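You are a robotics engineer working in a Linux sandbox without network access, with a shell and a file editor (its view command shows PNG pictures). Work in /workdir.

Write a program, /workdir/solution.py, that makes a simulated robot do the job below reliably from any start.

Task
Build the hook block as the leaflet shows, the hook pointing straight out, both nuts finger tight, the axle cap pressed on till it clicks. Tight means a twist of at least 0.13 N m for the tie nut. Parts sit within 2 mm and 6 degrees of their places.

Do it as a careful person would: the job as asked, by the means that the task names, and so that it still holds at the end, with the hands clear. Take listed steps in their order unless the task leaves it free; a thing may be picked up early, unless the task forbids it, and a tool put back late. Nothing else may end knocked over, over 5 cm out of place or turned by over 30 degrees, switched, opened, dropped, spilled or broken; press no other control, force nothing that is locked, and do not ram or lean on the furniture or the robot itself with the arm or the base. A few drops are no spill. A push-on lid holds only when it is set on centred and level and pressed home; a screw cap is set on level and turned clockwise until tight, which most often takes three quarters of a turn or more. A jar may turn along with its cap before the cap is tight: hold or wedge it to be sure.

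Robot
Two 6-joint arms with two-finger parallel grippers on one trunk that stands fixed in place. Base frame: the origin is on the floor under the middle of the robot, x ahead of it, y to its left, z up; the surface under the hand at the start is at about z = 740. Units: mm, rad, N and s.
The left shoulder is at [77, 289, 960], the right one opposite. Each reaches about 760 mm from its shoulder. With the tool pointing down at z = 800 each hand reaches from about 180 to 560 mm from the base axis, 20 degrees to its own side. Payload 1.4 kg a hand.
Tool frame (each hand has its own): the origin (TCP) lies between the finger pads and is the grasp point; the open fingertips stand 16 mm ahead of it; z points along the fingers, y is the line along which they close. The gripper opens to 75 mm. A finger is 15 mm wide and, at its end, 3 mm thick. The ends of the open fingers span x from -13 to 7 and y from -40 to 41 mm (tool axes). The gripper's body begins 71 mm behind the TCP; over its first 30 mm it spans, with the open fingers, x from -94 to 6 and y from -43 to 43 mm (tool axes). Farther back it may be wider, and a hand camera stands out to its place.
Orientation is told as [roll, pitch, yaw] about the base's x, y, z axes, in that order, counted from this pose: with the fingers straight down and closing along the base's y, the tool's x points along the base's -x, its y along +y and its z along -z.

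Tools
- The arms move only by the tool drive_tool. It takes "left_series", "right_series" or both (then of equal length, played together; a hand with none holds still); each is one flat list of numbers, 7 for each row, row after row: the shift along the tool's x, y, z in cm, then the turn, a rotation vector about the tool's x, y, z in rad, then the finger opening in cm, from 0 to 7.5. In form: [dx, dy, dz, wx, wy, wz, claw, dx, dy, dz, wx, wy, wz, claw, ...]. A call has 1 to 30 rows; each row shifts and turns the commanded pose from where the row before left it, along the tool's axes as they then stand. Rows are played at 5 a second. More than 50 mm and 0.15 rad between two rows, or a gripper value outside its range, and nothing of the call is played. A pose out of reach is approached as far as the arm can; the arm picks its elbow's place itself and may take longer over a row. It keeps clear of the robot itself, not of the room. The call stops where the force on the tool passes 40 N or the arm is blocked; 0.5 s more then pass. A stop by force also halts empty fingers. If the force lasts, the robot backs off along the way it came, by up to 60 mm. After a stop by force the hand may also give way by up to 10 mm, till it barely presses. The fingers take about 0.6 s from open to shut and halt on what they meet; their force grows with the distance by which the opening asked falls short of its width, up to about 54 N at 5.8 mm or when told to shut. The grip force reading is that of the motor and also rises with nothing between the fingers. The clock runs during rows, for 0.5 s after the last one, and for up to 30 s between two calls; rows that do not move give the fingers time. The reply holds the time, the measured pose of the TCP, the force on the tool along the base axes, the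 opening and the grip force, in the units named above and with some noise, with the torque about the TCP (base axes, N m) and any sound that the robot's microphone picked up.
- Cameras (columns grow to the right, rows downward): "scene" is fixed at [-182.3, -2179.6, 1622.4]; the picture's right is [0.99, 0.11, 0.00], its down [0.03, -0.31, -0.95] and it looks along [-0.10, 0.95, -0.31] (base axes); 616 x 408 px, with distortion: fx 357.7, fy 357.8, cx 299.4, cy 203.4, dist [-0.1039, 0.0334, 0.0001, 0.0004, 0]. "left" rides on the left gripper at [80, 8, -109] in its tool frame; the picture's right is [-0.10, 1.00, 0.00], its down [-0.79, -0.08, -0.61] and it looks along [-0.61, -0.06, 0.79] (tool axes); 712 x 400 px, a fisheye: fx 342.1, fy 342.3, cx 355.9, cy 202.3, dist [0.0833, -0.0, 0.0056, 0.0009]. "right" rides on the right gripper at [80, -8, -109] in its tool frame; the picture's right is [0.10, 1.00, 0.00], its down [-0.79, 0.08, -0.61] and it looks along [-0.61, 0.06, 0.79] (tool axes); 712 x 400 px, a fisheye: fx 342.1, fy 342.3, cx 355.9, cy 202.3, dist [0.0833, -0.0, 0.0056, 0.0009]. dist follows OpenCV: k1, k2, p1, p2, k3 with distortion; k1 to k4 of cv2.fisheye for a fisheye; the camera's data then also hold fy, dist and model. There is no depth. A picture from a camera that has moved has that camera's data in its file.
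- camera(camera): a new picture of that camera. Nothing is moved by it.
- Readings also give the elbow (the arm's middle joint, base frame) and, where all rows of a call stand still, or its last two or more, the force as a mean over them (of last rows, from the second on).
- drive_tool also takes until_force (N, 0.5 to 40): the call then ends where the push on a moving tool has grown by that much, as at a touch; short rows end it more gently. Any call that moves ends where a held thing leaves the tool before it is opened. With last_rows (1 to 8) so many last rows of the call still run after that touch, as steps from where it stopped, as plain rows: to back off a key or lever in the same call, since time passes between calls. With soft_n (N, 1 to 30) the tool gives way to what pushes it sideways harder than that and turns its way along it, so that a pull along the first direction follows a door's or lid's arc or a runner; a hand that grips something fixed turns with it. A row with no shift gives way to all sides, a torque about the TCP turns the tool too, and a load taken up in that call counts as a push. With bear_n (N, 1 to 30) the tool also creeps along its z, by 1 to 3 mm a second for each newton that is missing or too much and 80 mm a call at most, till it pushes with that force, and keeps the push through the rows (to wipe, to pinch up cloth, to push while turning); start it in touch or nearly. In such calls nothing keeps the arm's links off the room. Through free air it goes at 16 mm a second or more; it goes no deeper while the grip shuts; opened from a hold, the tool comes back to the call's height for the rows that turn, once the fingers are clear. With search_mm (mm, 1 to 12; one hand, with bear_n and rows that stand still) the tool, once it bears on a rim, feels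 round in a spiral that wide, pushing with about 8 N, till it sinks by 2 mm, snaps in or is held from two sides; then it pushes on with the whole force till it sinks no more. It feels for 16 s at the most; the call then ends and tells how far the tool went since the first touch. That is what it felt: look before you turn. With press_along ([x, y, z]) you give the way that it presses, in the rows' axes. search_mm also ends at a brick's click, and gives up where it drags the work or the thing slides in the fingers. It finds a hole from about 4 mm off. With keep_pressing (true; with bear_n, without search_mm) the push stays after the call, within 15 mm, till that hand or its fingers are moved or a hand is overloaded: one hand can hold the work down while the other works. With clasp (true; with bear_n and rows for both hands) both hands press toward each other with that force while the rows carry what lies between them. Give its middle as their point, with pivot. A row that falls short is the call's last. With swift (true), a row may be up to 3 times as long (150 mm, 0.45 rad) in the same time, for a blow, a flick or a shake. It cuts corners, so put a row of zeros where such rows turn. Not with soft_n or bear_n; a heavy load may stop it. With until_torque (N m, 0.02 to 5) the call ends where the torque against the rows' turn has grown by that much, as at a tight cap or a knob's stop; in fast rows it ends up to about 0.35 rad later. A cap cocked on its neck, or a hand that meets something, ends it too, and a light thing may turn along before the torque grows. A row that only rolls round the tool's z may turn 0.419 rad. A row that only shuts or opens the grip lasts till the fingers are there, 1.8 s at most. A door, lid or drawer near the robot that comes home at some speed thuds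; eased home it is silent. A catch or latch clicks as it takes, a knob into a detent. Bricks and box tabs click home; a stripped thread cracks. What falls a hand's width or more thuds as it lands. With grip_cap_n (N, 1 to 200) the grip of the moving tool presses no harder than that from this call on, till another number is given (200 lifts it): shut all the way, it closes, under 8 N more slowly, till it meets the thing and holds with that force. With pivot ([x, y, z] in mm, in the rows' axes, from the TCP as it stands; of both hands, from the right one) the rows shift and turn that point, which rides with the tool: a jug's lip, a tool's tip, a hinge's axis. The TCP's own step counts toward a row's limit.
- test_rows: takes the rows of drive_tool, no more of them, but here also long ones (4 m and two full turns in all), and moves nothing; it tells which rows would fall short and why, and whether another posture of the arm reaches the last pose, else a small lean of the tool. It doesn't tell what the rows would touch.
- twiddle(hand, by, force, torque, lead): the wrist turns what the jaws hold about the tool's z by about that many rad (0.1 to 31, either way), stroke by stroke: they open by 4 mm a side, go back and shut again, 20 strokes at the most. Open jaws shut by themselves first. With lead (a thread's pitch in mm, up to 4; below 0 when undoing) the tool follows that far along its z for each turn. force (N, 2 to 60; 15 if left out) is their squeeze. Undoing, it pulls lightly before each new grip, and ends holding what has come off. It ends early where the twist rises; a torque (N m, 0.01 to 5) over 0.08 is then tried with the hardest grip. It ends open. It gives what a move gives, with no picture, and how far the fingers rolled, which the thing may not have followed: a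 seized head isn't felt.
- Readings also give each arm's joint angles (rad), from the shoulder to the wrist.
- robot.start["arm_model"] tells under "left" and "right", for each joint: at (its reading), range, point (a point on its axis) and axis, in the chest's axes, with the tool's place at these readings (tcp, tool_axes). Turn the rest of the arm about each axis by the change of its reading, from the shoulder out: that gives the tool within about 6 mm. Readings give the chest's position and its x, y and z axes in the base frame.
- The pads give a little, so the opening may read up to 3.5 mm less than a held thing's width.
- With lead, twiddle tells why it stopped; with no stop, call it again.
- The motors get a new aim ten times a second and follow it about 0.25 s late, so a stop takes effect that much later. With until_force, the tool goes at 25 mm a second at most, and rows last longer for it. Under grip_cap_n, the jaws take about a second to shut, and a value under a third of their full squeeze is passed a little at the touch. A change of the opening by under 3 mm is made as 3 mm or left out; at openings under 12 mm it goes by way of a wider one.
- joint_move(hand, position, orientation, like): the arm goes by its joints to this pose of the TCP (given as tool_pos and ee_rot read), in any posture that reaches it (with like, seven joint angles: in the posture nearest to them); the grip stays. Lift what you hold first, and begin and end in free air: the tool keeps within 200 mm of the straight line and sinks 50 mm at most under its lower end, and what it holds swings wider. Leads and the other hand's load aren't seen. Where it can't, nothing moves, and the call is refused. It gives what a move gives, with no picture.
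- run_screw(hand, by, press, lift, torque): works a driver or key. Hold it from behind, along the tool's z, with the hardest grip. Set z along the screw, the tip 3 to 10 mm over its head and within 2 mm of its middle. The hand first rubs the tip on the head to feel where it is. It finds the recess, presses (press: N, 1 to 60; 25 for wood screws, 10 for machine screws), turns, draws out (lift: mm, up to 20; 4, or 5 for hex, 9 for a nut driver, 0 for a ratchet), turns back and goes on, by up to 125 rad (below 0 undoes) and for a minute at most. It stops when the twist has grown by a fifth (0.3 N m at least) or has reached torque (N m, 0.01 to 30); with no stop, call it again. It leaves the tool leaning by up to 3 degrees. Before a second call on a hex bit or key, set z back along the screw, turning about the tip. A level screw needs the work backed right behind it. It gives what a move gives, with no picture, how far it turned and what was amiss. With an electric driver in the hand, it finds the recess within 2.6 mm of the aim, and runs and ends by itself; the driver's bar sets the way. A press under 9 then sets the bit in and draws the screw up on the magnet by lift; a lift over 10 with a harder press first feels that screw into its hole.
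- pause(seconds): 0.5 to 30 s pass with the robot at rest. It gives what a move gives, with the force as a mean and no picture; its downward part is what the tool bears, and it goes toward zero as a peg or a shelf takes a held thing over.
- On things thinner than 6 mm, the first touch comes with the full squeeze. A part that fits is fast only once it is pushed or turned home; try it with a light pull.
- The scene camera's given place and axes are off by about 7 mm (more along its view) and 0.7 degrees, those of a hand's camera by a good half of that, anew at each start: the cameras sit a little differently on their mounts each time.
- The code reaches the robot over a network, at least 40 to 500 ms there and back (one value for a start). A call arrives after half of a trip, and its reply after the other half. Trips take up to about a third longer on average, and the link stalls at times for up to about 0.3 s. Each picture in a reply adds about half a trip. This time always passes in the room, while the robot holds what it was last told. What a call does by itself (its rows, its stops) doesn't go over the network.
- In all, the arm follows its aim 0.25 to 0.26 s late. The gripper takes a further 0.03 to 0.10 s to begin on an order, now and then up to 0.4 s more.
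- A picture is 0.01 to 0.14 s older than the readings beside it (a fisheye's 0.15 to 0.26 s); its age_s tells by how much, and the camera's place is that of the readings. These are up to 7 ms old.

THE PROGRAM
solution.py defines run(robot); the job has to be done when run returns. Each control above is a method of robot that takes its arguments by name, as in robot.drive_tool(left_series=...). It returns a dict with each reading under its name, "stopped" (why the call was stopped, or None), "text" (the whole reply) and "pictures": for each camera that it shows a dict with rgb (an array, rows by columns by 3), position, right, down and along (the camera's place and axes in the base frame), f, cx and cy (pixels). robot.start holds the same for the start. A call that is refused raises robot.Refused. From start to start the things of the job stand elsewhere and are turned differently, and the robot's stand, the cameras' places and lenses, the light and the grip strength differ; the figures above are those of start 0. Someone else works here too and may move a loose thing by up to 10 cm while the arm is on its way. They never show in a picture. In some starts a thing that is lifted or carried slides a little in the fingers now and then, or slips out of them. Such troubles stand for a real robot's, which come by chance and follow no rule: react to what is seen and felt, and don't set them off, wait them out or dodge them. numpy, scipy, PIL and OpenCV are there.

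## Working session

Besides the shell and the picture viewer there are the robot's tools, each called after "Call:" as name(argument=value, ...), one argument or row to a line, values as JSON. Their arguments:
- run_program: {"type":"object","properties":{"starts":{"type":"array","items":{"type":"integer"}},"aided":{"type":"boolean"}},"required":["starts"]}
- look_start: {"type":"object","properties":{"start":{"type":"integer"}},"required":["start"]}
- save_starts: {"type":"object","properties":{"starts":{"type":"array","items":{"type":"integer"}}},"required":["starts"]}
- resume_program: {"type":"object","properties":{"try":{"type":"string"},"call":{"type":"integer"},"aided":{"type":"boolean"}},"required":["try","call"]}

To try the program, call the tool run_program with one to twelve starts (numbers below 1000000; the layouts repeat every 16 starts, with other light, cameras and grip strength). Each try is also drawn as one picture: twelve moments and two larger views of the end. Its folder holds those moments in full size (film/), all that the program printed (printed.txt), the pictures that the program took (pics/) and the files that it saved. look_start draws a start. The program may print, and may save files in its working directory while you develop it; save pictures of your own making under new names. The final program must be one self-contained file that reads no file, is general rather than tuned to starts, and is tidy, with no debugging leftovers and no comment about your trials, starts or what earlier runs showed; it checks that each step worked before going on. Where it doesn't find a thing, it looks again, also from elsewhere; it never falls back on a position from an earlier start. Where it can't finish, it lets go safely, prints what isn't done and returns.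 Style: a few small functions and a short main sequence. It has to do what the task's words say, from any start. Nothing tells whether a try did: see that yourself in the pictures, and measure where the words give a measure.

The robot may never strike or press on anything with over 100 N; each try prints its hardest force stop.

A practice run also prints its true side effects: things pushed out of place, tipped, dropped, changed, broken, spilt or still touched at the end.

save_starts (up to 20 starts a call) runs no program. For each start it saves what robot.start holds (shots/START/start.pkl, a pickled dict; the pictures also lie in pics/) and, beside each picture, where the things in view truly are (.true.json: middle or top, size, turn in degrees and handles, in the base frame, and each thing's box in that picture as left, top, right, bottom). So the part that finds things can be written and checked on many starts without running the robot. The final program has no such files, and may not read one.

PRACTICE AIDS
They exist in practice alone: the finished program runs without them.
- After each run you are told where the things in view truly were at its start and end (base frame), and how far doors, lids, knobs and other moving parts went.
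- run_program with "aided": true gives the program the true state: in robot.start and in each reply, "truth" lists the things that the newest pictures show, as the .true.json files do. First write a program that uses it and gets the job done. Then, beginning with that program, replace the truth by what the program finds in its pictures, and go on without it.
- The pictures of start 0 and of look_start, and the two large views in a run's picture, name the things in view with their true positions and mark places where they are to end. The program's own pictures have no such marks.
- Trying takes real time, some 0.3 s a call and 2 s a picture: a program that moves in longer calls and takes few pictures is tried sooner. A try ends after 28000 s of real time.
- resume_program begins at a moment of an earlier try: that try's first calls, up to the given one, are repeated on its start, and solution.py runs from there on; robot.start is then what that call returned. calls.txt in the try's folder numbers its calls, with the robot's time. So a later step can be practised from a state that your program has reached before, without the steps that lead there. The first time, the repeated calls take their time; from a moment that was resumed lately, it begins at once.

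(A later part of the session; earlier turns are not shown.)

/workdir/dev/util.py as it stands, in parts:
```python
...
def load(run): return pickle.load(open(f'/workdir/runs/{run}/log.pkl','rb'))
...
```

```bash
cd /workdir; cat src/j_*.py src/y_*.py dev/x7.py dev/devlib.py dev/mk.sh dev/t_watch.py dev/show.py dev/hdr.py dev/calls.py
```

```text
# ---------------------------------------------------------------- handling

def locate(bench, arm, part, search):
    """Corrects a loose part's pose from a close look. Returns whether it lies where it was thought to."""
    kind, view = part.kind, arm.look()
    doubt = spread(max(.015, kind.wobble / 2), .1, 5, 2.5)
    seen = match(view, kind, part.T, doubt, bench.solids(part), search)
    if seen.score < .3:
        bench.notice([view], [kind])
        return False
    part.T = seen.T
    return True


def take(bench, move):
    """Picks a part up. Returns whether it did."""
    arm, part, kind = bench.use(move.arm), move.part, move.part.kind
    arm.opening = OPEN
    arm.travel(raised(part.T @ move.reach, HOVER))
    if not locate(bench, arm, part, 16):
        return False
    arm.go(raised(part.T @ move.reach, 26), 2)
    if not locate(bench, arm, part, 6):
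        return False
    arm.opening = kind.width + kind.spare
    tool = part.T @ move.reach
    arm.go(raised(tool, 22))
    tips = carry(tool, [(0, side * kind.width / 2, TIP) for side in (1, -1)])
    scrape = kind in (WASHER, CHEEK) and min(distance_to(s, tips).min() for s in [TABLE, *bench.solids(part)]) < 3
    arm.drive([arm.as_read(raised(tool, 3 * scrape))], 6)
    if scrape:
        arm.press(4)
    if norm(gap(arm.tool(), tool)[3:]) < 7:
        arm.jaws(0, kind.force)
    offset = gap(arm.tool(), tool)[3:] * (1, 1, not scrape) @ tool[:3, :3]
    arm.held = arm.taken = pose(offset * (1, 0, 1)) @ inv(move.grip)
    if not arm.holds(kind):
        arm.failed.append(arm.q)
        let_go(arm, kind)
        return False
    bench.loose.remove(part)
    arm.shift((0, 0, 30), 10)
    return True


def watch(arm, view, kind):
    """Measures how the part lies in the fingers, trusting how it was taken unless it has slid. Returns its pose."""
    if not arm.holds(kind):
        raise Trouble(f'the {kind.name} left the fingers')
    tool = view.T @ inv(arm.mount)
    axes = np.kron(np.eye(2), tool[:3, :3])
    loose, firm = (axes * np.square(doubt) @ axes.T for doubt in ([.05, .1, .06, 4, .7, 4], [.03, .05, .04, 1.5, .5, .8]))
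    pivots = [pose((0, 0, TIP), (0, angle, 0)) @ pose((0, 0, -TIP)) for angle in np.linspace(-.6, .6, 9)]
    T, edges, _ = max((view.fit(kind.outline, tool @ pivot @ arm.taken, loose, search=12) for pivot in pivots),
                      key=lambda fit: fit[1] - .1 * norm(gap(tool @ arm.taken, fit[0])[:3]))
    if edges > .3:
        arm.held = inv(tool) @ view.fit(kind.outline, tool @ arm.taken, firm, start=T)[0]
        if norm(gap(arm.taken, arm.held) * (25, 25, 25, 1, 1, 1)) > 4:
            arm.held = arm.taken = inv(tool) @ T
    return tool @ arm.held


def align(bench, arm, kind, goal):
    """Brings the held part to a pose, watching both the part and the jig."""
    for _ in range(6):
        view = arm.look()
        arm.learn(view, arm.q, bench.block() + kind.solids(arm.tool() @ arm.held))
        miss = gap(watch(arm, view, kind), goal)
        if norm(miss[3:5]) < .6 and abs(miss[5]) < 2.5 and norm(miss[:3]) < .025:
            return
        arm.go(goal @ inv(arm.held), .4)


def let_go(arm, kind):
    arm.jaws(min(OPEN, kind.width + kind.spare))
    arm.shift((0, 0, 50), 12)


def set_down(bench, move):
    """Puts the held part down on a free place."""
    arm, kind = move.arm, move.part.kind
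    arm.travel(raised(move.goal, 25) @ inv(arm.held))
    watch(arm, arm.look(), kind)
    arm.go(raised(move.goal, 6) @ inv(arm.held))
    arm.press(3)
    let_go(arm, kind)
    bench.loose.append(Part(kind, move.goal, 1.))


def insert(bench, move, seat):
    """Sets the held part on its shaft or into its hole, and lowers it as far as the fingers can follow."""
    arm, kind = move.arm, seat.kind
    entry = raised(move.goal, seat.mouth - move.goal[2, 3])
    arm.travel(raised(entry, 20) @ inv(arm.held))
    watch(arm, arm.look(), kind)
    arm.go(raised(entry, 4) @ inv(arm.held))
    for radius in 2, 3, 4:
        align(bench, arm, kind, raised(entry, 3.5))
        arm.stir(radius, arm.load()[2, 3] - seat.mouth + 3)
        arm.shift((0, 0, -4), 2)
        T = watch(arm, arm.look(), kind)
        if T[2, 3] < seat.mouth - 4 and T[2, 2] > .98:
            return arm.shift((0, 0, min(0, move.goal[2, 3] - T[2, 3])), 5, until_force=15)
        arm.shift((0, 0, 14))
    raise Trouble(f'the {kind.name} did not go on')


def perch(bench, view, seat):
    """The part that a view shows on a seat's shaft, at whatever height fits best."""
    heights = np.arange(0, seat.mouth - seat.z + 2, 3)
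    poses = np.array([raised(seat.pose(), z) for z in heights])
    shares = colour_match(view, seat.kind, poses, bench.block()) - heights / 500
    doubt = spread(.04, .1, 1.5 if seat.kind is SHEAVE else .6, 2)
    tries = [match(view, seat.kind, T, doubt, bench.block(), 0) for T in poses[[0, *np.argsort(-shares)[:8]]]]
    return max(tries, key=lambda part: part.score)


SEATS = [Seat(WASHER, AXLE, 16, AXLE_TOP), Seat(BUSH, AXLE, 19, AXLE_TOP), Seat(SHEAVE, AXLE, 19, AXLE_TOP),
         Seat(WASHER, AXLE, 35, AXLE_TOP), Seat(BUSH, AXLE, 38, AXLE_TOP), Seat(SHEAVE, AXLE, 38, AXLE_TOP),
         Seat(WASHER, AXLE, 54, AXLE_TOP), *(Seat(SPACER, y, 16, STUD_TOP) for y in STUDS),
         Seat(CROSSHEAD, HOOK_HOLE, 8.5, CHEEK_TOP), Seat(CHEEK, 0, 58, STUD_TOP),
         *(Seat(NUT, y, 66, STUD_TOP) for y in STUDS), Seat(CAP, AXLE, 66, AXLE_TOP)]


def run(robot):
    robot=Spy(robot)
    try:
        if RESUME: b=load_bench(robot,*RESUME); robot.n=int(open(f'/workdir/runs/{RESUME[0]}/trace.txt').read().split(f'CHECKPOINT {RESUME[1]} call ')[1].split()[0])
        else: b=Bench(robot); b.survey()
        save(b,len(b.built))
        for k,seat in list(enumerate(SEATS[:11]))[len(b.built):]:
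            STEP[0]=seat.kind.name; tr('STEP',k,seat.kind.name)
            for _ in range(5):
                b.search(seat.kind); m=plan(b,seat)
                if not np.isfinite(m.cost): raise Trouble('no plan')
                if not take(b,m): continue
                if not m.seats: set_down(b,m); continue
                insert(b,m,seat); let_go(m.arm,seat.kind); break
            else: raise Trouble('gave up')
            v=m.arm.look(); m.arm.learn(v,m.arm.q,b.block()+seat.kind.solids(seat.pose())); p=perch(b,v,seat)
            b.built.append(Part(seat.kind,seat.pose())); save(b,k+1)
            if p.T[2,3]>seat.z+7 or p.score<.2: raise Trouble('not seated')
    except Exception: traceback.print_exc()
    tr('cpu',time.process_time()); dump()
# ---- dev only
import sys, pickle, os, time, traceback, base64
np.set_printoptions(linewidth=200,suppress=True,precision=2)
DEG=np.array([57.3,57.3,57.3,1,1,1])
LOG=[]
class Spy:
    def __init__(s,robot): s.r=robot; s.start=robot.start; s.Refused=robot.Refused; s.n=0; s.truth=robot.start.get('truth'); s.npic=0
    def __getattr__(s,name):
        f=getattr(s.r,name)
        def call(**kw):
            rep=f(**kw); s.n+=1
            if 'truth' in rep: s.truth=rep['truth']
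            if name=='camera': s.npic+=1
            LOG.append(('call',s.n,name,kw,{k:v for k,v in rep.items() if k!='pictures'}))
            return rep
        return call
_view=Arm.view
def _v(self,picture,tool,width):
    v=_view(self,picture,tool,width); v.picture=picture; v.side=self.side; v.tool=tool; v.width=width; v.n=self.robot.n; v.truth=self.robot.truth; v.mount=self.mount; v.T0=v.T.copy(); v.tag=sys._getframe(2).f_code.co_name+' '+STEP[0]
    VIEWS.append(v); return v
VIEWS=[]; Arm.view=_v
def dump():
    out=[]
    for v in VIEWS:
        p=dict(v.picture); p['rgb']=cv2.imencode('.png',p['rgb'])[1]
        out.append(dict(picture=p,T=v.T,T0=v.T0,side=v.side,tool=v.tool,width=v.width,n=v.n,truth=v.truth,tag=v.tag,mount=v.mount,item=getattr(v,'item',None)))
    pickle.dump((LOG,out),open('log.pkl','wb'))
def arm_state(a): return {k:v for k,v in a.__dict__.items() if k not in('robot','reply')}
def true_of(robot,name,J):
    return [np.array(t['centre'])-J for t in robot.truth if t['name']==name]
def st(a,tag):
    r=a.reply; h=a.side
    print(tag,'tip',carry(a.tool(),(0,0,16)),'F',r[h+'_ft_force'],'M',r[h+'_wrist_torque'],'w',a.width,'g',r[h+'_finger_force'],(r['stopped'] or '')[28:90],r['time'],'#',a.robot.n)
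def restore(robot,fn):
    arms=[]
    for s in pickle.load(open(fn,'rb')):
        a=Arm.__new__(Arm); a.__dict__.update(s); a.robot=robot; a.reply=robot.start
        if a.side+'_tool_pos' in robot.start: a.take(robot.start)
        arms.append(a)
    return arms

STEP=['']; TR=open('trace.txt','w')
def tr(*a): print(*a,file=TR,flush=True)
def st(a,tag):
    r=a.reply; h=a.side
    tr(' ',tag,'#%d'%a.robot.n,'tip',carry(a.tool(),(0,0,16)).round(1),'load',a.load()[:3,3].round(1),'F',r[h+'_ft_force'],'w',a.width,(r['stopped'] or '')[28:90],r.get('sound',''))
def save(b,k):
    P=lambda L:[(KINDS.index(p.kind),p.T,p.score) for p in L]
    pickle.dump(([arm_state(a) for a in b.arms],b.arms.index(b.busy),b.fixtures,P(b.built),P(b.loose)),open(f'bench_{k}.pkl','wb')); tr('CHECKPOINT',k,'call',b.busy.robot.n)
def load_bench(robot,run,k):
    A,busy,F,B,L=pickle.load(open(f'/workdir/runs/{run}/bench_{k}.pkl','rb')); b=Bench.__new__(Bench); b.arms=[]
    for s in A:
        a=Arm.__new__(Arm); a.failed=[]; a.__dict__.update(s); a.robot=robot; a.reply=robot.start; b.arms.append(a)
        if a.side+'_tool_pos' in robot.start: a.take(robot.start)
    P=lambda L:[Part(KINDS[k],T,s) for k,T,s in L]
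    b.busy=b.arms[busy]; b.fixtures=F; b.built=P(B); b.loose=P(L); return b
def wrap(owner,name,after):
    f=owner[name] if isinstance(owner,dict) else getattr(owner,name)
    def g(*a,**k):
        r=f(*a,**k); after(r,*a,**k); return r
    if isinstance(owner,dict): owner[name]=g
    else: setattr(owner,name,g)
G=globals(); JIG=[None]
def truths(robot,kind):
    for t in robot.truth or []:
        if t['name']=='studded cheek': JIG[0]=np.array([*t['centre'][:2],740.])
    if JIG[0] is None or not robot.truth: return []
    key=kind.name.split()[-1]
    return [(np.array(t['centre'])-JIG[0],t['tilt'],t['yaw']) for t in robot.truth if (t['name'].split()[-1]==key or t['name'].split()[0]==key=='crosshead') and t['name']!='studded cheek']
def nearest_truth(robot,kind,T):
    c=carry(T,(0,-41,28) if kind is CROSSHEAD else (0,0,kind.bodies[0][4]/2)); L=truths(robot,kind)
    if not L: return ''
    p,tilt,yaw=min(L,key=lambda t:norm(t[0]-c)); return 'true-est %s tilt %d/%.0f'%((p-c).round(1),tilt,np.degrees(np.arccos(T[2,2].clip(-1,1))))
for name in('shift','press','jaws','stir'): wrap(Arm,name,lambda r,a,*x,name=name,**k:st(a,name+str(np.round(x[0],1))+(' search' if 'search_mm' in k else '')))
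wrap(Arm,'learn',lambda r,a,v,*x:STEP[0] and setattr(a,'last','jig %.2f %s'%(r,gap(v.T0,v.T)[3:].round(1))))
wrap(G,'plan',lambda m,b,s:tr(' plan',m.arm.side,'%.1f'%m.cost,'at',m.part.T[:3,3].round(),'tilts %.2f %.2f'%(np.arccos(-(m.part.T@m.reach)[2,2]),np.arccos(-(m.goal@m.grip)[2,2].clip(-1,1))),'goal',m.goal[:3,3].round(),'seats' if m.seats else 'RELAY'))
wrap(G,'locate',lambda r,b,a,p,s:(setattr(VIEWS[-1],'item',(KINDS.index(p.kind),p.T)),tr('  locate',r,p.T[:3,3].round(1),nearest_truth(a.robot,p.kind,p.T))))
wrap(G,'watch',lambda T,a,v,k:(setattr(v,'item',(KINDS.index(k),T)),tr('  watch #%d'%a.robot.n,a.__dict__.pop('last',''),'at',T[:3,3].round(1),'lean',(T[:2,2]*57.3).round(1),'held',a.held[:3,3].round(1),(a.held-a.taken)[:3,3].round(1),nearest_truth(a.robot,k,T))))
wrap(G,'perch',lambda p,b,v,s:(setattr(v,'item',(KINDS.index(p.kind),p.T)),tr('  perch %.2f'%p.score,(p.T[:3,3]-s.pose()[:3,3]).round(1),nearest_truth(b.busy.robot,p.kind,s.pose()))))
#!/bin/sh
# mk.sh dev/xN.py [run step]
cd /workdir; cat src/[a-y]_*.py dev/devlib.py $1 > solution.py
if [ -n "$2" ]; then echo "RESUME=('$2',$3)" >> solution.py; grep "CHECKPOINT $3 " runs/$2/trace.txt; else echo "RESUME=None" >> solution.py; fi
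python3 -m py_compile solution.py
exec(open('/workdir/dev/hdr.py').read())
LOG,V=getlog(sys.argv[1]); V={v.n:v for v in V}
for n in eval(sys.argv[2]):
    v=V[n]; k=KINDS[v.item[0]]
    class A: mount=v.mount; holds=lambda k:True
    tool=v.T@inv(v.mount); A.held=A.taken=inv(tool)@v.item[1]; t=time.process_time()
    T=watch(A,v,k); print(n,gap(v.item[1],T)*DEG,time.process_time()-t)
# show.py 'run,run' 'tag filter expr' [slice] [crop] [k]
exec(open('/workdir/dev/hdr.py').read())
W=[]
for r in sys.argv[1].split(','):
    LOG,V=getlog(r); W+=[(r,v) for v in V if eval(sys.argv[2],dict(t=v.tag,n=v.n,v=v))]
if len(sys.argv)>3: W=eval('W['+sys.argv[3]+']')
c=int(sys.argv[4]) if len(sys.argv)>4 else 66; ims=[]
for r,v in W:
    it=getattr(v,'item',None)
    ims.append(draw(v,[(it[1],KINDS[it[0]].outline,(255,0,255)),(np.eye(4),jig_outline,(0,255,255))],crop=c,k=396/2/c) if it else draw(v,[],crop=(156,0,556,400),k=.99))
sheet(ims,'tmp/a.png',4,labels=[f'{r[-2:]} {v.n} {v.tag}' for r,v in W])
import sys,pickle,glob,time; sys.path.insert(0,'/workdir/dev')
for f in sorted(glob.glob('/workdir/src/[a-y]_*.py')): exec(compile(open(f).read(),f,'exec'))
from util import load,pics,sheet,camR
from base import ori
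np.set_printoptions(linewidth=200,suppress=True,precision=2)
DEG=np.array([57.3,57.3,57.3,1,1,1])
def draw(view,items,crop=None,k=3,gamma=.8):
    """items: list of (T,outline or shape,colour)"""
    im=(255*(view.rgb.clip(0,255)/255)**gamma).astype('u1'); pts=[]
    for T,o,col in items:
        if callable(o): o=o(carry(inv(T),view.T[:3,3]))
        pts.append((view.project(carry(T,o[:,:3])),col))
    if crop is None: x0,y0,x1,y1=0,0,712,400
    elif np.isscalar(crop):
        m=(pts[0][0].min(0)+pts[0][0].max(0))/2; x0=int(np.clip(m[0]-crop,0,712-2*crop));y0=int(np.clip(m[1]-crop,0,400-2*crop));x1=x0+2*crop;y1=y0+2*crop
    else: x0,y0,x1,y1=crop
    im=cv2.resize(im[y0:y1,x0:x1],None,fx=k,fy=k,interpolation=cv2.INTER_CUBIC)
    for uv,col in pts:
        for u,v in uv:
            if abs(u)<2000 and abs(v)<2000: cv2.circle(im,(int(((u-x0+.5)*k-.5)*16),int(((v-y0+.5)*k-.5)*16)),14,col,-1,cv2.LINE_AA,4)
    return im
def getlog(run):
    LOG,VS=pickle.load(open(f'/workdir/runs/{run}/log.pkl','rb')); out=[]
    for d in VS:
        p=dict(d['picture']); p['rgb']=cv2.imdecode(p['rgb'],1)
        class A: mount=d['mount']
        v=Arm.view(A,p,d['T']@inv(d['mount']),d['width']); v.__dict__.update({k:d[k] for k in d if k not in('picture','T')}); v.picture=p; out.append(v)
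    return LOG,out
import pickle,sys,numpy as np
LOG,V=pickle.load(open(f'/workdir/runs/{sys.argv[1]}/log.pkl','rb')); a,b=int(sys.argv[2]),int(sys.argv[3])
for _,n,name,kw,r in LOG:
    if a<=n<=b and name!='camera':
        h='left' if 'left_series' in kw or kw.get('hand')=='left' else 'right'
        s=np.reshape(kw.get(h+'_series',[0]*7),(-1,7))
        print(n,name,h[0],len(s),(s[:,:3].sum(0)*10).round(1),{k:v for k,v in kw.items() if 'series' not in k and k!='press_along'},r[h+'_tool_pos'],r[h+'_joint angles'],r[h+'_ft_force'],r[h+'_gripper_width'],r['stopped'] or '',{k:v for k,v in r.items() if ' ' in k and k.split('_')[-1] not in('joint angles','mean force') and 'chest' not in k and 'allow' not in k} or '')
        if len(sys.argv)>4: print(r['text'][-int(sys.argv[4]):])
```

View /workdir/start0/pics/000_scene.png

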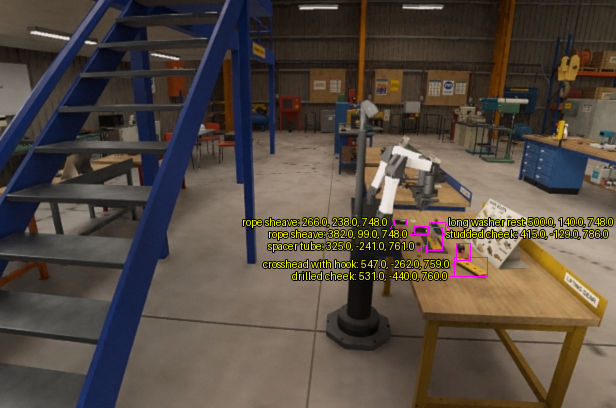

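Call:
resume_program(
  try="018_start6",
  call=309,
  aided=true,
)

```text
start 6: the program ran to its end; ended at 680 s after 92 calls; force stops 0; side effects: hb hook is still touched; picture: runs/019_start6/film.png
truly, at the start (base frame, mm): sheave washer middle [354.0, 355.0, 741.0], turned -52.0 degrees; rope sheave middle [219.0, 190.0, 748.0], turned 85.0 degrees; sheave washer middle [445.0, 22.0, 741.0], turned -22.0 degrees; sheave bush middle [554.0, 96.0, 748.0], turned 113.0 degrees; rope sheave middle [332.0, 253.0, 748.0], turned -88.0 degrees; sheave washer middle [293.0, 100.0, 741.0], turned -78.0 degrees; spacer tube middle [308.0, 176.0, 761.0], turned -110.0 degrees; spacer tube middle [321.0, -257.0, 761.0], turned -145.0 degrees; crosshead with hook middle [488.0, -104.0, 759.0], turned 130.0 degrees; drilled cheek middle [465.0, -381.0, 760.0], turned -105.0 degrees; tie nut middle [467.0, -209.0, 746.0], turned 55.0 degrees; tie nut middle [269.0, -114.0, 746.0], turned 6.0 degrees; axle cap middle [221.0, -263.0, 746.0], turned 93.0 degrees; studded cheek middle [365.0, -79.0, 786.0], turned -90.0 degrees; long washer rest middle [450.0, 190.0, 748.0], turned -90.0 degrees; hook rest middle [350.0, -340.0, 748.0], turned -90.0 degrees
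truly, at the end (base frame, mm): rope sheave middle [364.0, -55.0, 786.0], turned 164.0 degrees; sheave washer middle [365.0, -55.0, 795.0], turned -99.0 degrees; rope sheave middle [365.0, -55.0, 767.0], turned -28.0 degrees; spacer tube middle [365.0, -1.0, 777.0], turned -34.0 degrees; spacer tube middle [365.0, -109.0, 777.0], turned -9.0 degrees; crosshead with hook middle [364.0, -187.0, 788.0], turned -89.0 degrees; drilled cheek middle [465.0, -381.0, 760.0], turned -105.0 degrees; tie nut middle [467.0, -209.0, 746.0], turned 55.0 degrees; tie nut middle [269.0, -114.0, 746.0], turned 6.0 degrees; axle cap middle [221.0, -263.0, 746.0], turned 93.0 degrees; studded cheek middle [365.0, -79.0, 786.0], turned -90.0 degrees; hook rest middle [350.0, -340.0, 748.0], turned -90.0 degrees; cheek rest middle [465.0, -381.0, 748.0], turned -105.0 degrees; leaflet middle [686.0, -157.0, 873.0], turned -85.0 degrees; long washer rest middle [450.0, 190.0, 748.0], turned -90.0 degrees
Traceback (most recent call last):
  File "solution.py", line 1271, in run
    insert(b,m,seat); let_go(m.arm,seat.kind); break
    ~~~~~~^^^^^^^^^^
  File "solution.py", line 1159, in insert
    raise Trouble(f'the {kind.name} did not go on')
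<run_path>.Trouble: the crosshead did not go on
```

```bash
cd /workdir; cat runs/019_start6/trace.txt; python3 dev/show.py 019_start6 '"crosshead" in t' :12 110
```

```text
CHECKPOINT 8 call 309
STEP 8 spacer
 plan left 2.5 at [-57. 255.  -0.] tilts 0.00 0.00 goal [ 0. 78. 41.] seats
  locate True [-57.2 254.5  -0.3] 
  locate True [-57.2 255.    0.6] 
  jaws0 #317 tip [-58.9 256.3  23.2] load [-62.6 258.4  24. ] F [0.1, 0.8, 0.1] w 19.1  
  shift[ 0  0 30] #318 tip [-58.4 255.5  52.5] load [-56.7 254.4  30. ] F [0.6, 0.6, -2.0] w 19.1  
  watch #320 jig 0.66 [ 0.4  0.5 -0.1] at [ -0.1  79.1 104.1] lean [-0.3 -0.7] held [-2.6  0.1 38.5] [-0.6  0.1 -0. ] 
  watch #325 jig 0.78 [-0.1 -0.4 -0.1] at [ 0.5 76.7 88.3] lean [-0.5  0.2] held [-2.7  0.1 38.4] [-0.7  0.1 -0.1] 
  watch #330 jig 0.78 [-0.5 -0.3 -0.2] at [-0.7 77.7 84.8] lean [0.3 0.1] held [-2.7  0.1 38.5] [-0.7  0.1 -0.1] 
  watch #335 jig 0.79 [0.6 0.3 0.2] at [ 0.1 78.3 87.2] lean [-0.1  0.2] held [-2.8 -0.  38.4] [-0.8 -0.  -0.1] 
  stir2 #336 tip [ -1.1  76.8 102.4] load [ 0.6 78.5 79.9] F [-2.3, 1.6, 0.4] w 19.1  
  shift[ 0  0 -4] #337 tip [-1.6 76.7 99.2] load [ 0.1 78.5 76.7] F [-0.4, -0.2, 1.1] w 19.1  
  watch #338  at [-0.1 78.3 76.7] lean [0.3 0.4] held [-2.5  0.1 38.5] [-0.5  0.1 -0. ] 
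  shift[  0.    0.  -35.7] #339 tip [-1.8 76.1 63.3] load [-0.3 77.6 40.8] F [-0.6, 0.3, 0.3] w 19.1  
  jaws34.0 #340 tip [-1.3 76.5 63.2] load [ 0.2 78.1 40.7] F [0.7, -0.7, 0.6] w 33.9  
  shift[ 0  0 50] #341 tip [ -1.   75.6 111.1] load [ 0.6 77.1 88.6] F [2.8, -2.5, -0.9] w 33.9  
  perch 0.56 [-0.4  0.   1.9] 
CHECKPOINT 9 call 342
STEP 9 crosshead
 plan right 1.3 at [151. -62.   1.] tilts 0.25 0.00 goal [  0. -69.   8.] seats
  locate True [147.5 -60.1   3.7] true-est [ 3.8 -2.  -1.8] tilt 14/15
  locate True [146.6 -59.1   4.1] true-est [ 4.7 -3.1 -1.9] tilt 14/15
  jaws0 #353 tip [139.4 -46.6  26.3] load [143.  -53.8   6. ] F [-0.3, -1.2, 1.9] w 31.9  
  shift[ 0  0 30] #354 tip [138.  -46.9  49.4] load [145.5 -59.1  27.2] F [1.1, -0.2, -6.8] w 31.9  
  watch #357 jig 0.80 [-0.2  0.2 -0.2] at [  0.  -64.6  39.8] lean [ 0.2 -2.2] held [-8.4 -0.3 41.7] [-0.2 -0.3  0.5] true-est [-0.4  3.6 -3.2] tilt 1/2
  watch #362 jig 0.74 [ 0.6  0.7 -0.4] at [  1.2 -68.1  19.9] lean [ 0.1 -0.7] held [-8.8 -0.3 41.4] [-0.6 -0.3  0.3] true-est [-1.4  4.4 -2.4] tilt 1/1
  watch #367 jig 0.71 [ 0.3 -0.4 -0.2] at [  0.6 -69.8  18.7] lean [-0.   0.1] held [-8.8 -0.3 41.4] [-0.6 -0.3  0.3] true-est [-0.4  3.8 -2.8] tilt 2/0
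  watch #372 jig 0.73 [ 0.2 -0.2 -0.2] at [  1.4 -68.5  20. ] lean [-0.1 -0.2] held [-8.9 -0.3 41.4] [-0.7 -0.3  0.2] true-est [-1.2  3.6 -2.9] tilt 2/0
  watch #377 jig 0.73 [ 0.3 -0.3 -0. ] at [ -0.  -68.8  19.3] lean [-0.   0.2] held [-8.8 -0.3 41.5] [-0.6 -0.3  0.3] true-est [-0.9  3.7 -2.4] tilt 2/0
  stir2 #378 tip [  0.1 -79.3  39.1] load [  0.6 -71.5  13.3] F [-2.1, -1.4, -4.8] w 31.9  
  shift[ 0  0 -4] #379 tip [  0.4 -79.5  38.3] load [  0.9 -71.7  12.6] F [-0.3, 0.5, 3.0] w 31.9  
  watch #380  at [  0.9 -71.8  12.4] lean [-0.3  0.8] held [-8.8 -0.3 41.6] [-0.6 -0.3  0.4] true-est [-1.5  4.4 -2. ] tilt 2/1
  shift[ 0  0 14] #381 tip [ -0.2 -78.5  46.4] load [  0.3 -70.6  20.5] F [0.2, 0.2, -7.5] w 31.9  
  watch #382 jig 0.69 [-0.1  0.6 -0.4] at [ -0.1 -69.8  20.4] lean [-0.2  0.2] held [-8.8 -0.4 41.5] [-0.6 -0.4  0.3] true-est [-0.7  3.7 -2.5] tilt 2/0
  watch #387 jig 0.75 [ 0.2 -0.6 -0.1] at [  0.  -69.1  18.9] lean [-0.1  0.3] held [-8.9 -0.4 41.6] [-0.6 -0.4  0.4] true-est [-1.   4.  -2.1] tilt 2/0
  stir3 #388 tip [ -0.2 -79.6  38.9] load [  0.4 -71.8  12.9] F [-2.0, -1.2, -4.9] w 31.9  
  shift[ 0  0 -4] #389 tip [ -0.2 -79.3  38. ] load [  0.4 -71.5  12.1] F [-1.9, -1.5, 3.0] w 31.9  
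  watch #390  at [  0.3 -71.5  12.1] lean [-0.4  0.7] held [-8.8 -0.3 41.6] [-0.6 -0.3  0.4] true-est [-1.   4.2 -1.5] tilt 2/1
  shift[ 0  0 14] #391 tip [ -0.3 -79.8  46.6] load [  0.2 -72.   20.7] F [-0.1, 0.1, -5.8] w 31.9  
  watch #392 jig 0.74 [ 0.   0.6 -0.2] at [  0.1 -71.2  20.8] lean [-0.2  0.6] held [-8.9 -0.3 41.4] [-0.6 -0.3  0.3] true-est [-0.9  3.9 -2.2] tilt 2/1
  watch #397 jig 0.71 [-0.1 -0.3  0.2] at [  0.  -69.1  18.6] lean [-0.2 -0.4] held [-9.  -0.4 41.4] [-0.8 -0.4  0.2] true-est [-0.9  3.3 -2.4] tilt 2/0
  stir4 #398 tip [ -0.4 -78.9  39.5] load [  0.1 -71.   13.8] F [-2.3, -0.4, -4.2] w 31.9  
  shift[ 0  0 -4] #399 tip [ -0.1 -78.5  38.3] load [  0.4 -70.6  12.6] F [-3.7, -3.0, 3.5] w 31.9  
  watch #400  at [  0.4 -70.7  12.3] lean [-0.5  0.7] held [-8.9 -0.3 41.6] [-0.6 -0.3  0.5] true-est [-1.1  3.4 -1.8] tilt 2/1
  shift[ 0  0 14] #401 tip [ -0.9 -78.4  47.9] load [ -0.4 -70.6  22. ] F [1.5, 0.6, -7.5] w 31.9  
cpu 5.586883844
```

View /workdir/tmp/a.png

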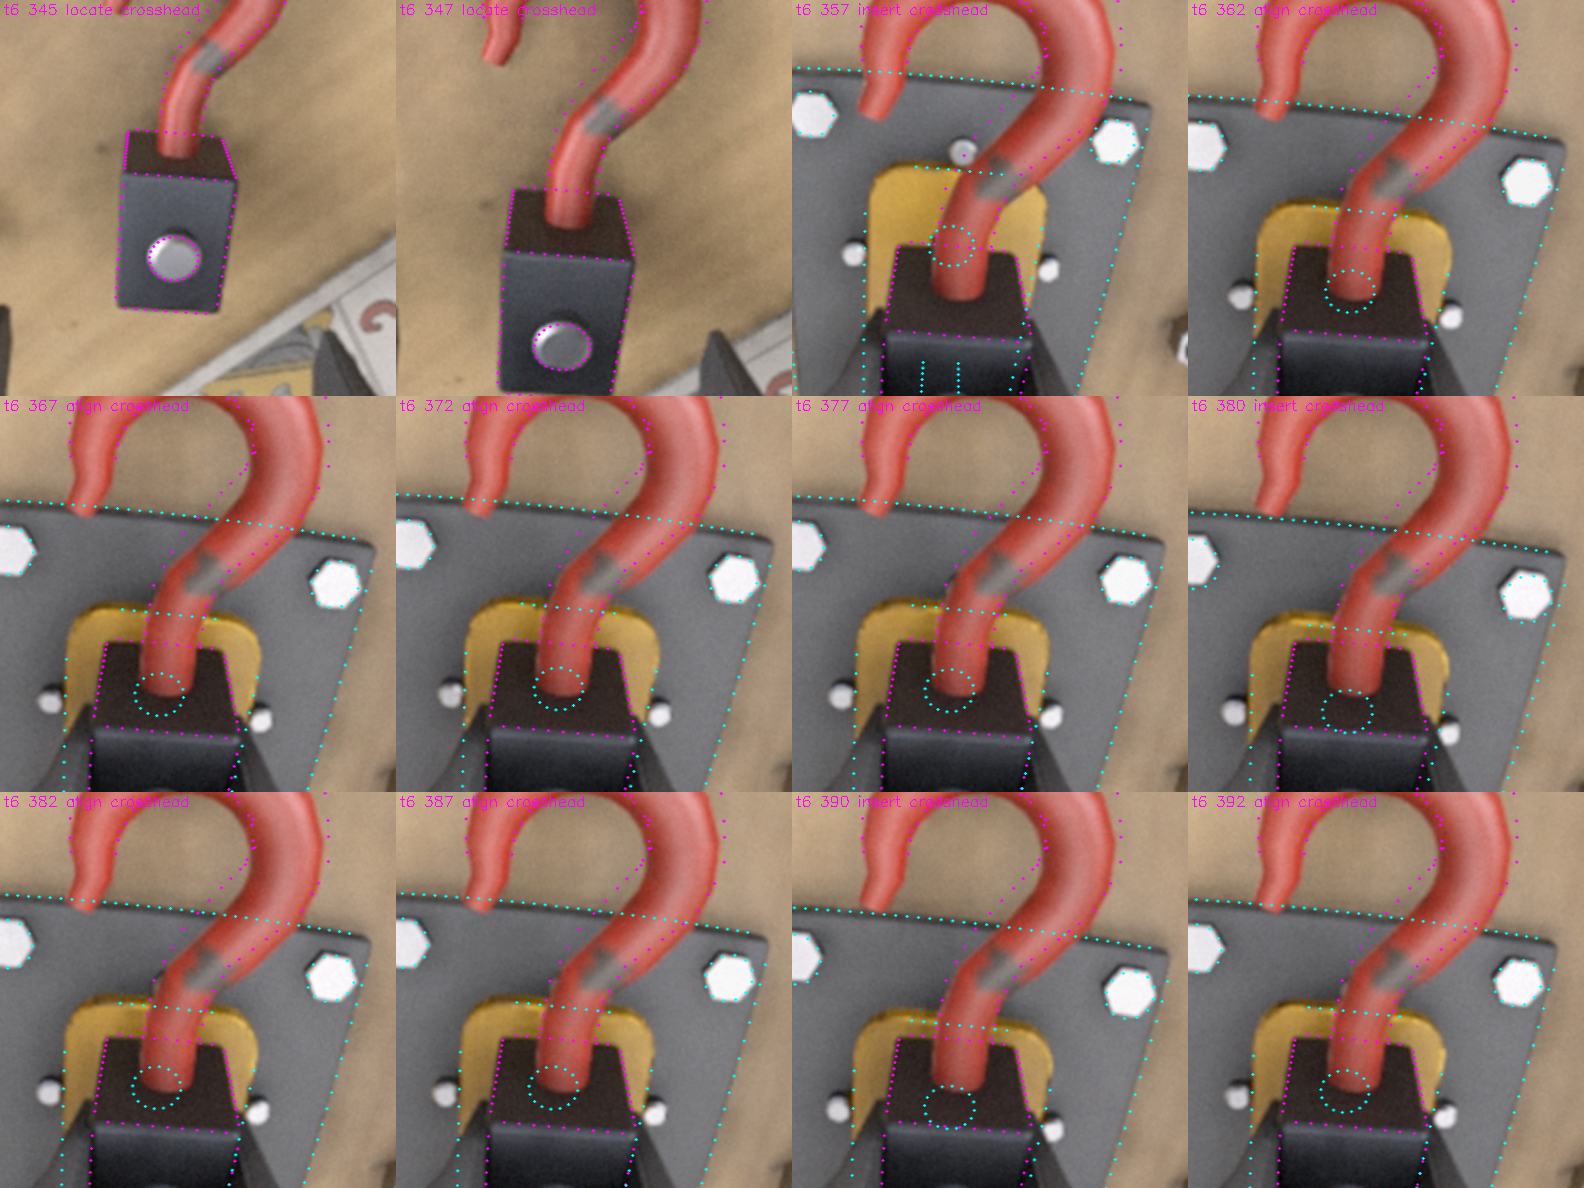

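```bash
cd /workdir; cat dev/data.py dev/t_hook.py dev/t_det.py; cat dev/util.py | head -40; python3 - <<'E'
import pickle
LOG,V=pickle.load(open('runs/019_start6/log.pkl','rb'))
for v in V:
    if v['n'] in(345,380,400): print(v['n'],[t for t in v['truth'] if 'cross' in t['name'] or 'studded' in t['name']])
E
```

```text
def rundir(s): return f'012_start{s}' if s<9 else f'013_start{s}'
SHORT={'sheave washer':'washer','sheave bush':'bush','rope sheave':'sheave','spacer tube':'spacer','tie nut':'nut','axle cap':'cap','crosshead with hook':'crosshead','drilled cheek':'cheek'}
def dataset(s):
    LOG,V=getlog(rundir(s)); T={}
    for c in LOG:
        for t in c[4].get('truth',[]): T[t['name'],tuple(t['centre'])]=t
    J=np.array([t['centre'] for t in T.values() if t['name']=='studded cheek'][0]); J[2]=740
    return V,[dict(t,name=SHORT.get(t['name'],t['name']),at=np.array(t['centre'])-J) for t in T.values()],J
def ortho(v,z,box=(-330,330,-560,560),res=1.):
    x,y=np.meshgrid(np.arange(box[0],box[1],res),np.arange(box[2],box[3],res),indexing='ij')
    px=v.project(np.stack([x,y,z+0*x],-1)); return v.sample(v.rgb,px),v.sample(v.free,px),px
def replay(s,side,cal=None):
    LOG,V=getlog(rundir(s)); start=pickle.load(open(f'/workdir/shots/{s%16}/start.pkl','rb'))
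    class R: pass
    r=R(); r.start=start; a=Arm(r,side); st=[x for x in pickle.load(open(f'/workdir/runs/{rundir(s)}/arms.pkl','rb')) if x['side']==side][0]
    for k in ('zero','axes','points','flange'): setattr(a,k,st[k])
    reps=[]; 
    for c in LOG:
        if c[2]=='camera':
            if c[3]['camera']==side: reps.append(last)
        else: last=c[4]
    pics=[v.picture for v in V if v.side==side]; it=iter(zip(reps,pics))
    def travel(*x,**k):
        rep,a.pic=next(it); a.take(rep)
    a.travel=travel; a.snap=lambda:(a.pic,a.q,a.reading); a.reps=reps; a.pics=pics
    return a
exec(open('/workdir/dev/hdr.py').read())
from scipy.optimize import least_squares
LOG,V=getlog('008_start0')
px=lambda u,v:np.array([(u+.5)/2.5-.5+176,(v+.5)/2.5-.5+20])
obs=[(27,(-1,-1,1),(556,122)),(27,(-1,1,1),(764,178)),(27,(1,1,1),(718,296)),(27,(1,-1,1),(529,243)),(27,(-1,-1,-1),(581,55)),(27,(-1,1,-1),(760,100)),
(28,(-1,-1,1),(426,166)),(28,(1,-1,1),(553,229)),(28,(1,1,1),(654,66)),(28,(-1,1,1),(505,-3))]
def res(p):
    T=pose(p[:3],p[3:6]); r=[V[i].project(carry(T,np.array(s)*p[6:9]))-px(*uv) for i,s,uv in obs]
    r+=[V[i].project(carry(T,(0,p[10],p[9])))-px(*uv) for i,uv in ((27,(637,230)),(28,(530,135)))]
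    return np.ravel(r)
s=least_squares(res,[130,-110,25,0.24,0,0,16,20,20,28,0]); print(s.x,np.abs(s.fun).max()); T=pose(s.x[:3],s.x[3:6]); print(T, np.degrees(np.arccos(T[2,2])))
# hook in the block's middle plane
for i in (27,28,19,18):
    v=V[i]; 
    a,b=np.meshgrid(np.arange(-115,35,.2),np.arange(-45,45,.2))
    P=carry(T,np.stack([b,a,0*a],-1)); im=cv2.remap(v.rgb,*v.project(P).astype('f4').transpose(2,0,1),cv2.INTER_CUBIC).clip(0,255).astype('u1')
    im[::50,::3]=0; im[::3,25::50]=0; im[225,:]=(0,0,255); im[:,575]=(0,0,255)
    globals().setdefault('ims',[]).append(im)
sheet(ims,'tmp/a.png',2)
exec(open('/workdir/dev/hdr.py').read()); exec(open('dev/data.py').read())
NAME={k:k.name.split()[-1] for k in KINDS}
from multiprocessing import Pool
def one(s):
    V,T,J=dataset(s); t0=time.process_time(); out=[]
    L=find_leaflet(V); P=find_parts(V,JIG_SOLIDS+L); R=find_rests(V,JIG_SOLIDS+L+[x for p in P for x in p.solids()])
    for k in KINDS:
        S=[p for p in P if p.kind is k]; tr=[t for t in T if t['name']==NAME[k]]
        cen=lambda p:carry(p.T,(0,-41,28) if k is CROSSHEAD else (0,0,k.bodies[0][4]/2)); o=NAME[k][:2]+':'
        for t in tr:
            near=[p for p in S if norm((cen(p)-t['at'])[:2])<14]
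            if not near: o+=' MISS'+str(t['at']); continue
            p=near[0]; S.remove(p); e=cen(p)-t['at']; tilt=np.degrees(np.arccos(p.T[2,2]))
            o+=' %d'%(100*p.score)+(' e%s'%e.round() if norm(e)>4 else '')+(' t%d/%d'%(tilt,t['tilt']) if abs(tilt-t['tilt'])>5 else '')
        o+=''.join(' F%d@%d,%d'%(100*p.score,*p.T[:2,3]) for p in S); out.append(o)
    t=([t for t in T if t['name']=='leaflet']+[dict(yaw=-90,at=np.zeros(3))])[0]; yaw=np.radians(t['yaw']+90); f=t['at']-spin(yaw)[:3,0]*96.5
    out.append('\n     leaf '+(str((inv(pose(f*(1,1,0))@spin(yaw))@L[0][0]@pose((-60,0,0)))[:2,3].round())+' %.0fdeg w%d'%(np.degrees(np.arctan2(-L[0][0][0,1],L[0][0][1,1])-yaw),L[0][2]) if L else 'MISS'))
    out.append('rests '+' '.join('(%d,%d %dx%d)'%(*r[0][:2,3],2*r[2],2*r[1]) for r in R)+' true '+' '.join('(%d,%d %d)'%(*t['at'][:2],t['size'][0]) for t in T if 'rest' in t['name'] and 'cheek' not in t['name']))
    return '%d '%s+' '.join(out)+' cpu %.0f'%(time.process_time()-t0)
cv2.setNumThreads(1)
for o in Pool(2).imap(one,eval(sys.argv[1])): print(o,flush=True)
import pickle,cv2,numpy as np
def load(run): return pickle.load(open(f'/workdir/runs/{run}/log.pkl','rb'))
def pics(run): return [(t,c) for t,c in load(run) if t[0]=='pic']
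def sheet(ims,fn,cols=2,scale=1,labels=None):
    ims=[cv2.resize(i,None,fx=scale,fy=scale,interpolation=cv2.INTER_CUBIC) if scale!=1 else i.copy() for i in ims]
    H=max(i.shape[0] for i in ims);W=max(i.shape[1] for i in ims)
    out=np.zeros((H*((len(ims)+cols-1)//cols),W*cols,3),'u1')
    for k,i in enumerate(ims):
        i=np.ascontiguousarray(i)
        cv2.putText(i,str(labels[k]) if labels else str(k),(3,14),0,0.5,(255,0,255),1)
        out[k//cols*H:k//cols*H+i.shape[0],k%cols*W:k%cols*W+i.shape[1]]=i
    cv2.imwrite(fn,out[:,:,::-1])
from scipy.spatial.transform import Rotation as Rot
def camR(c): 
    u,s,v=np.linalg.svd(np.array([c['right'],c['down'],c['along']]).T); return u@v
def projc(c,q):
    r=np.hypot(q[...,0],q[...,1])+1e-9;th=np.arctan2(r,q[...,2]);k=c['dist']
    td=th*(1+k[0]*th**2+k[1]*th**4+k[2]*th**6+k[3]*th**8)
    return np.stack([c['cx']+c['f']*td*q[...,0]/r, c['cy']+c['fy']*td*q[...,1]/r],-1)
def proj(c,P,R=None,t=None):
    R=camR(c) if R is None else R; t=np.array(c['position']) if t is None else t
    return projc(c,(np.asarray(P,float)-t)@R)
def rayc(c,uv):
    uv=np.asarray(uv,float); x=(uv[...,0]-c['cx'])/c['f'];y=(uv[...,1]-c['cy'])/c['fy'];td=np.hypot(x,y)+1e-12;k=c['dist'];th=td.copy()
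    for _ in range(12): th=td/(1+k[0]*th**2+k[1]*th**4+k[2]*th**6+k[3]*th**8)
    return np.stack([np.sin(th)*x/td,np.sin(th)*y/td,np.cos(th)],-1)
def ortho(c,R,t,cx,cy,z,w,h,res):
    a,b=np.meshgrid(np.arange(-w/2,w/2,res),np.arange(-h/2,h/2,res))
    uv=proj(c,np.stack([cx+b,cy+a,z+0*a],-1),R,t).astype('f4')
    return cv2.remap(c['rgb'],uv[...,0],uv[...,1],cv2.INTER_CUBIC)
345 [{'name': 'crosshead with hook', 'centre': [488.0, -104.0, 759.0], 'size': [124.0, 59.0, 56.0], 'yaw': 130.0, 'tilt': 14, 'foot_top_z': [715.0, 803.0]}, {'name': 'studded cheek', 'centre': [365.0, -79.0, 786.0], 'size': [188.0, 54.0, 75.0], 'yaw': -90.0, 'tilt': 0, 'foot_top_z': [748.0, 823.0]}]
380 [{'name': 'crosshead with hook', 'centre': [364.0, -187.0, 779.0], 'size': [124.0, 59.0, 56.0], 'yaw': -89.0, 'tilt': 2, 'foot_top_z': [748.0, 810.0]}, {'name': 'studded cheek', 'centre': [365.0, -79.0, 786.0], 'size': [188.0, 54.0, 75.0], 'yaw': -90.0, 'tilt': 0, 'foot_top_z': [748.0, 823.0]}]
400 [{'name': 'crosshead with hook', 'centre': [364.0, -187.0, 779.0], 'size': [124.0, 59.0, 56.0], 'yaw': -89.0, 'tilt': 2, 'foot_top_z': [748.0, 810.0]}, {'name': 'studded cheek', 'centre': [365.0, -79.0, 786.0], 'size': [188.0, 54.0, 75.0], 'yaw': -90.0, 'tilt': 0, 'foot_top_z': [748.0, 823.0]}]
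```

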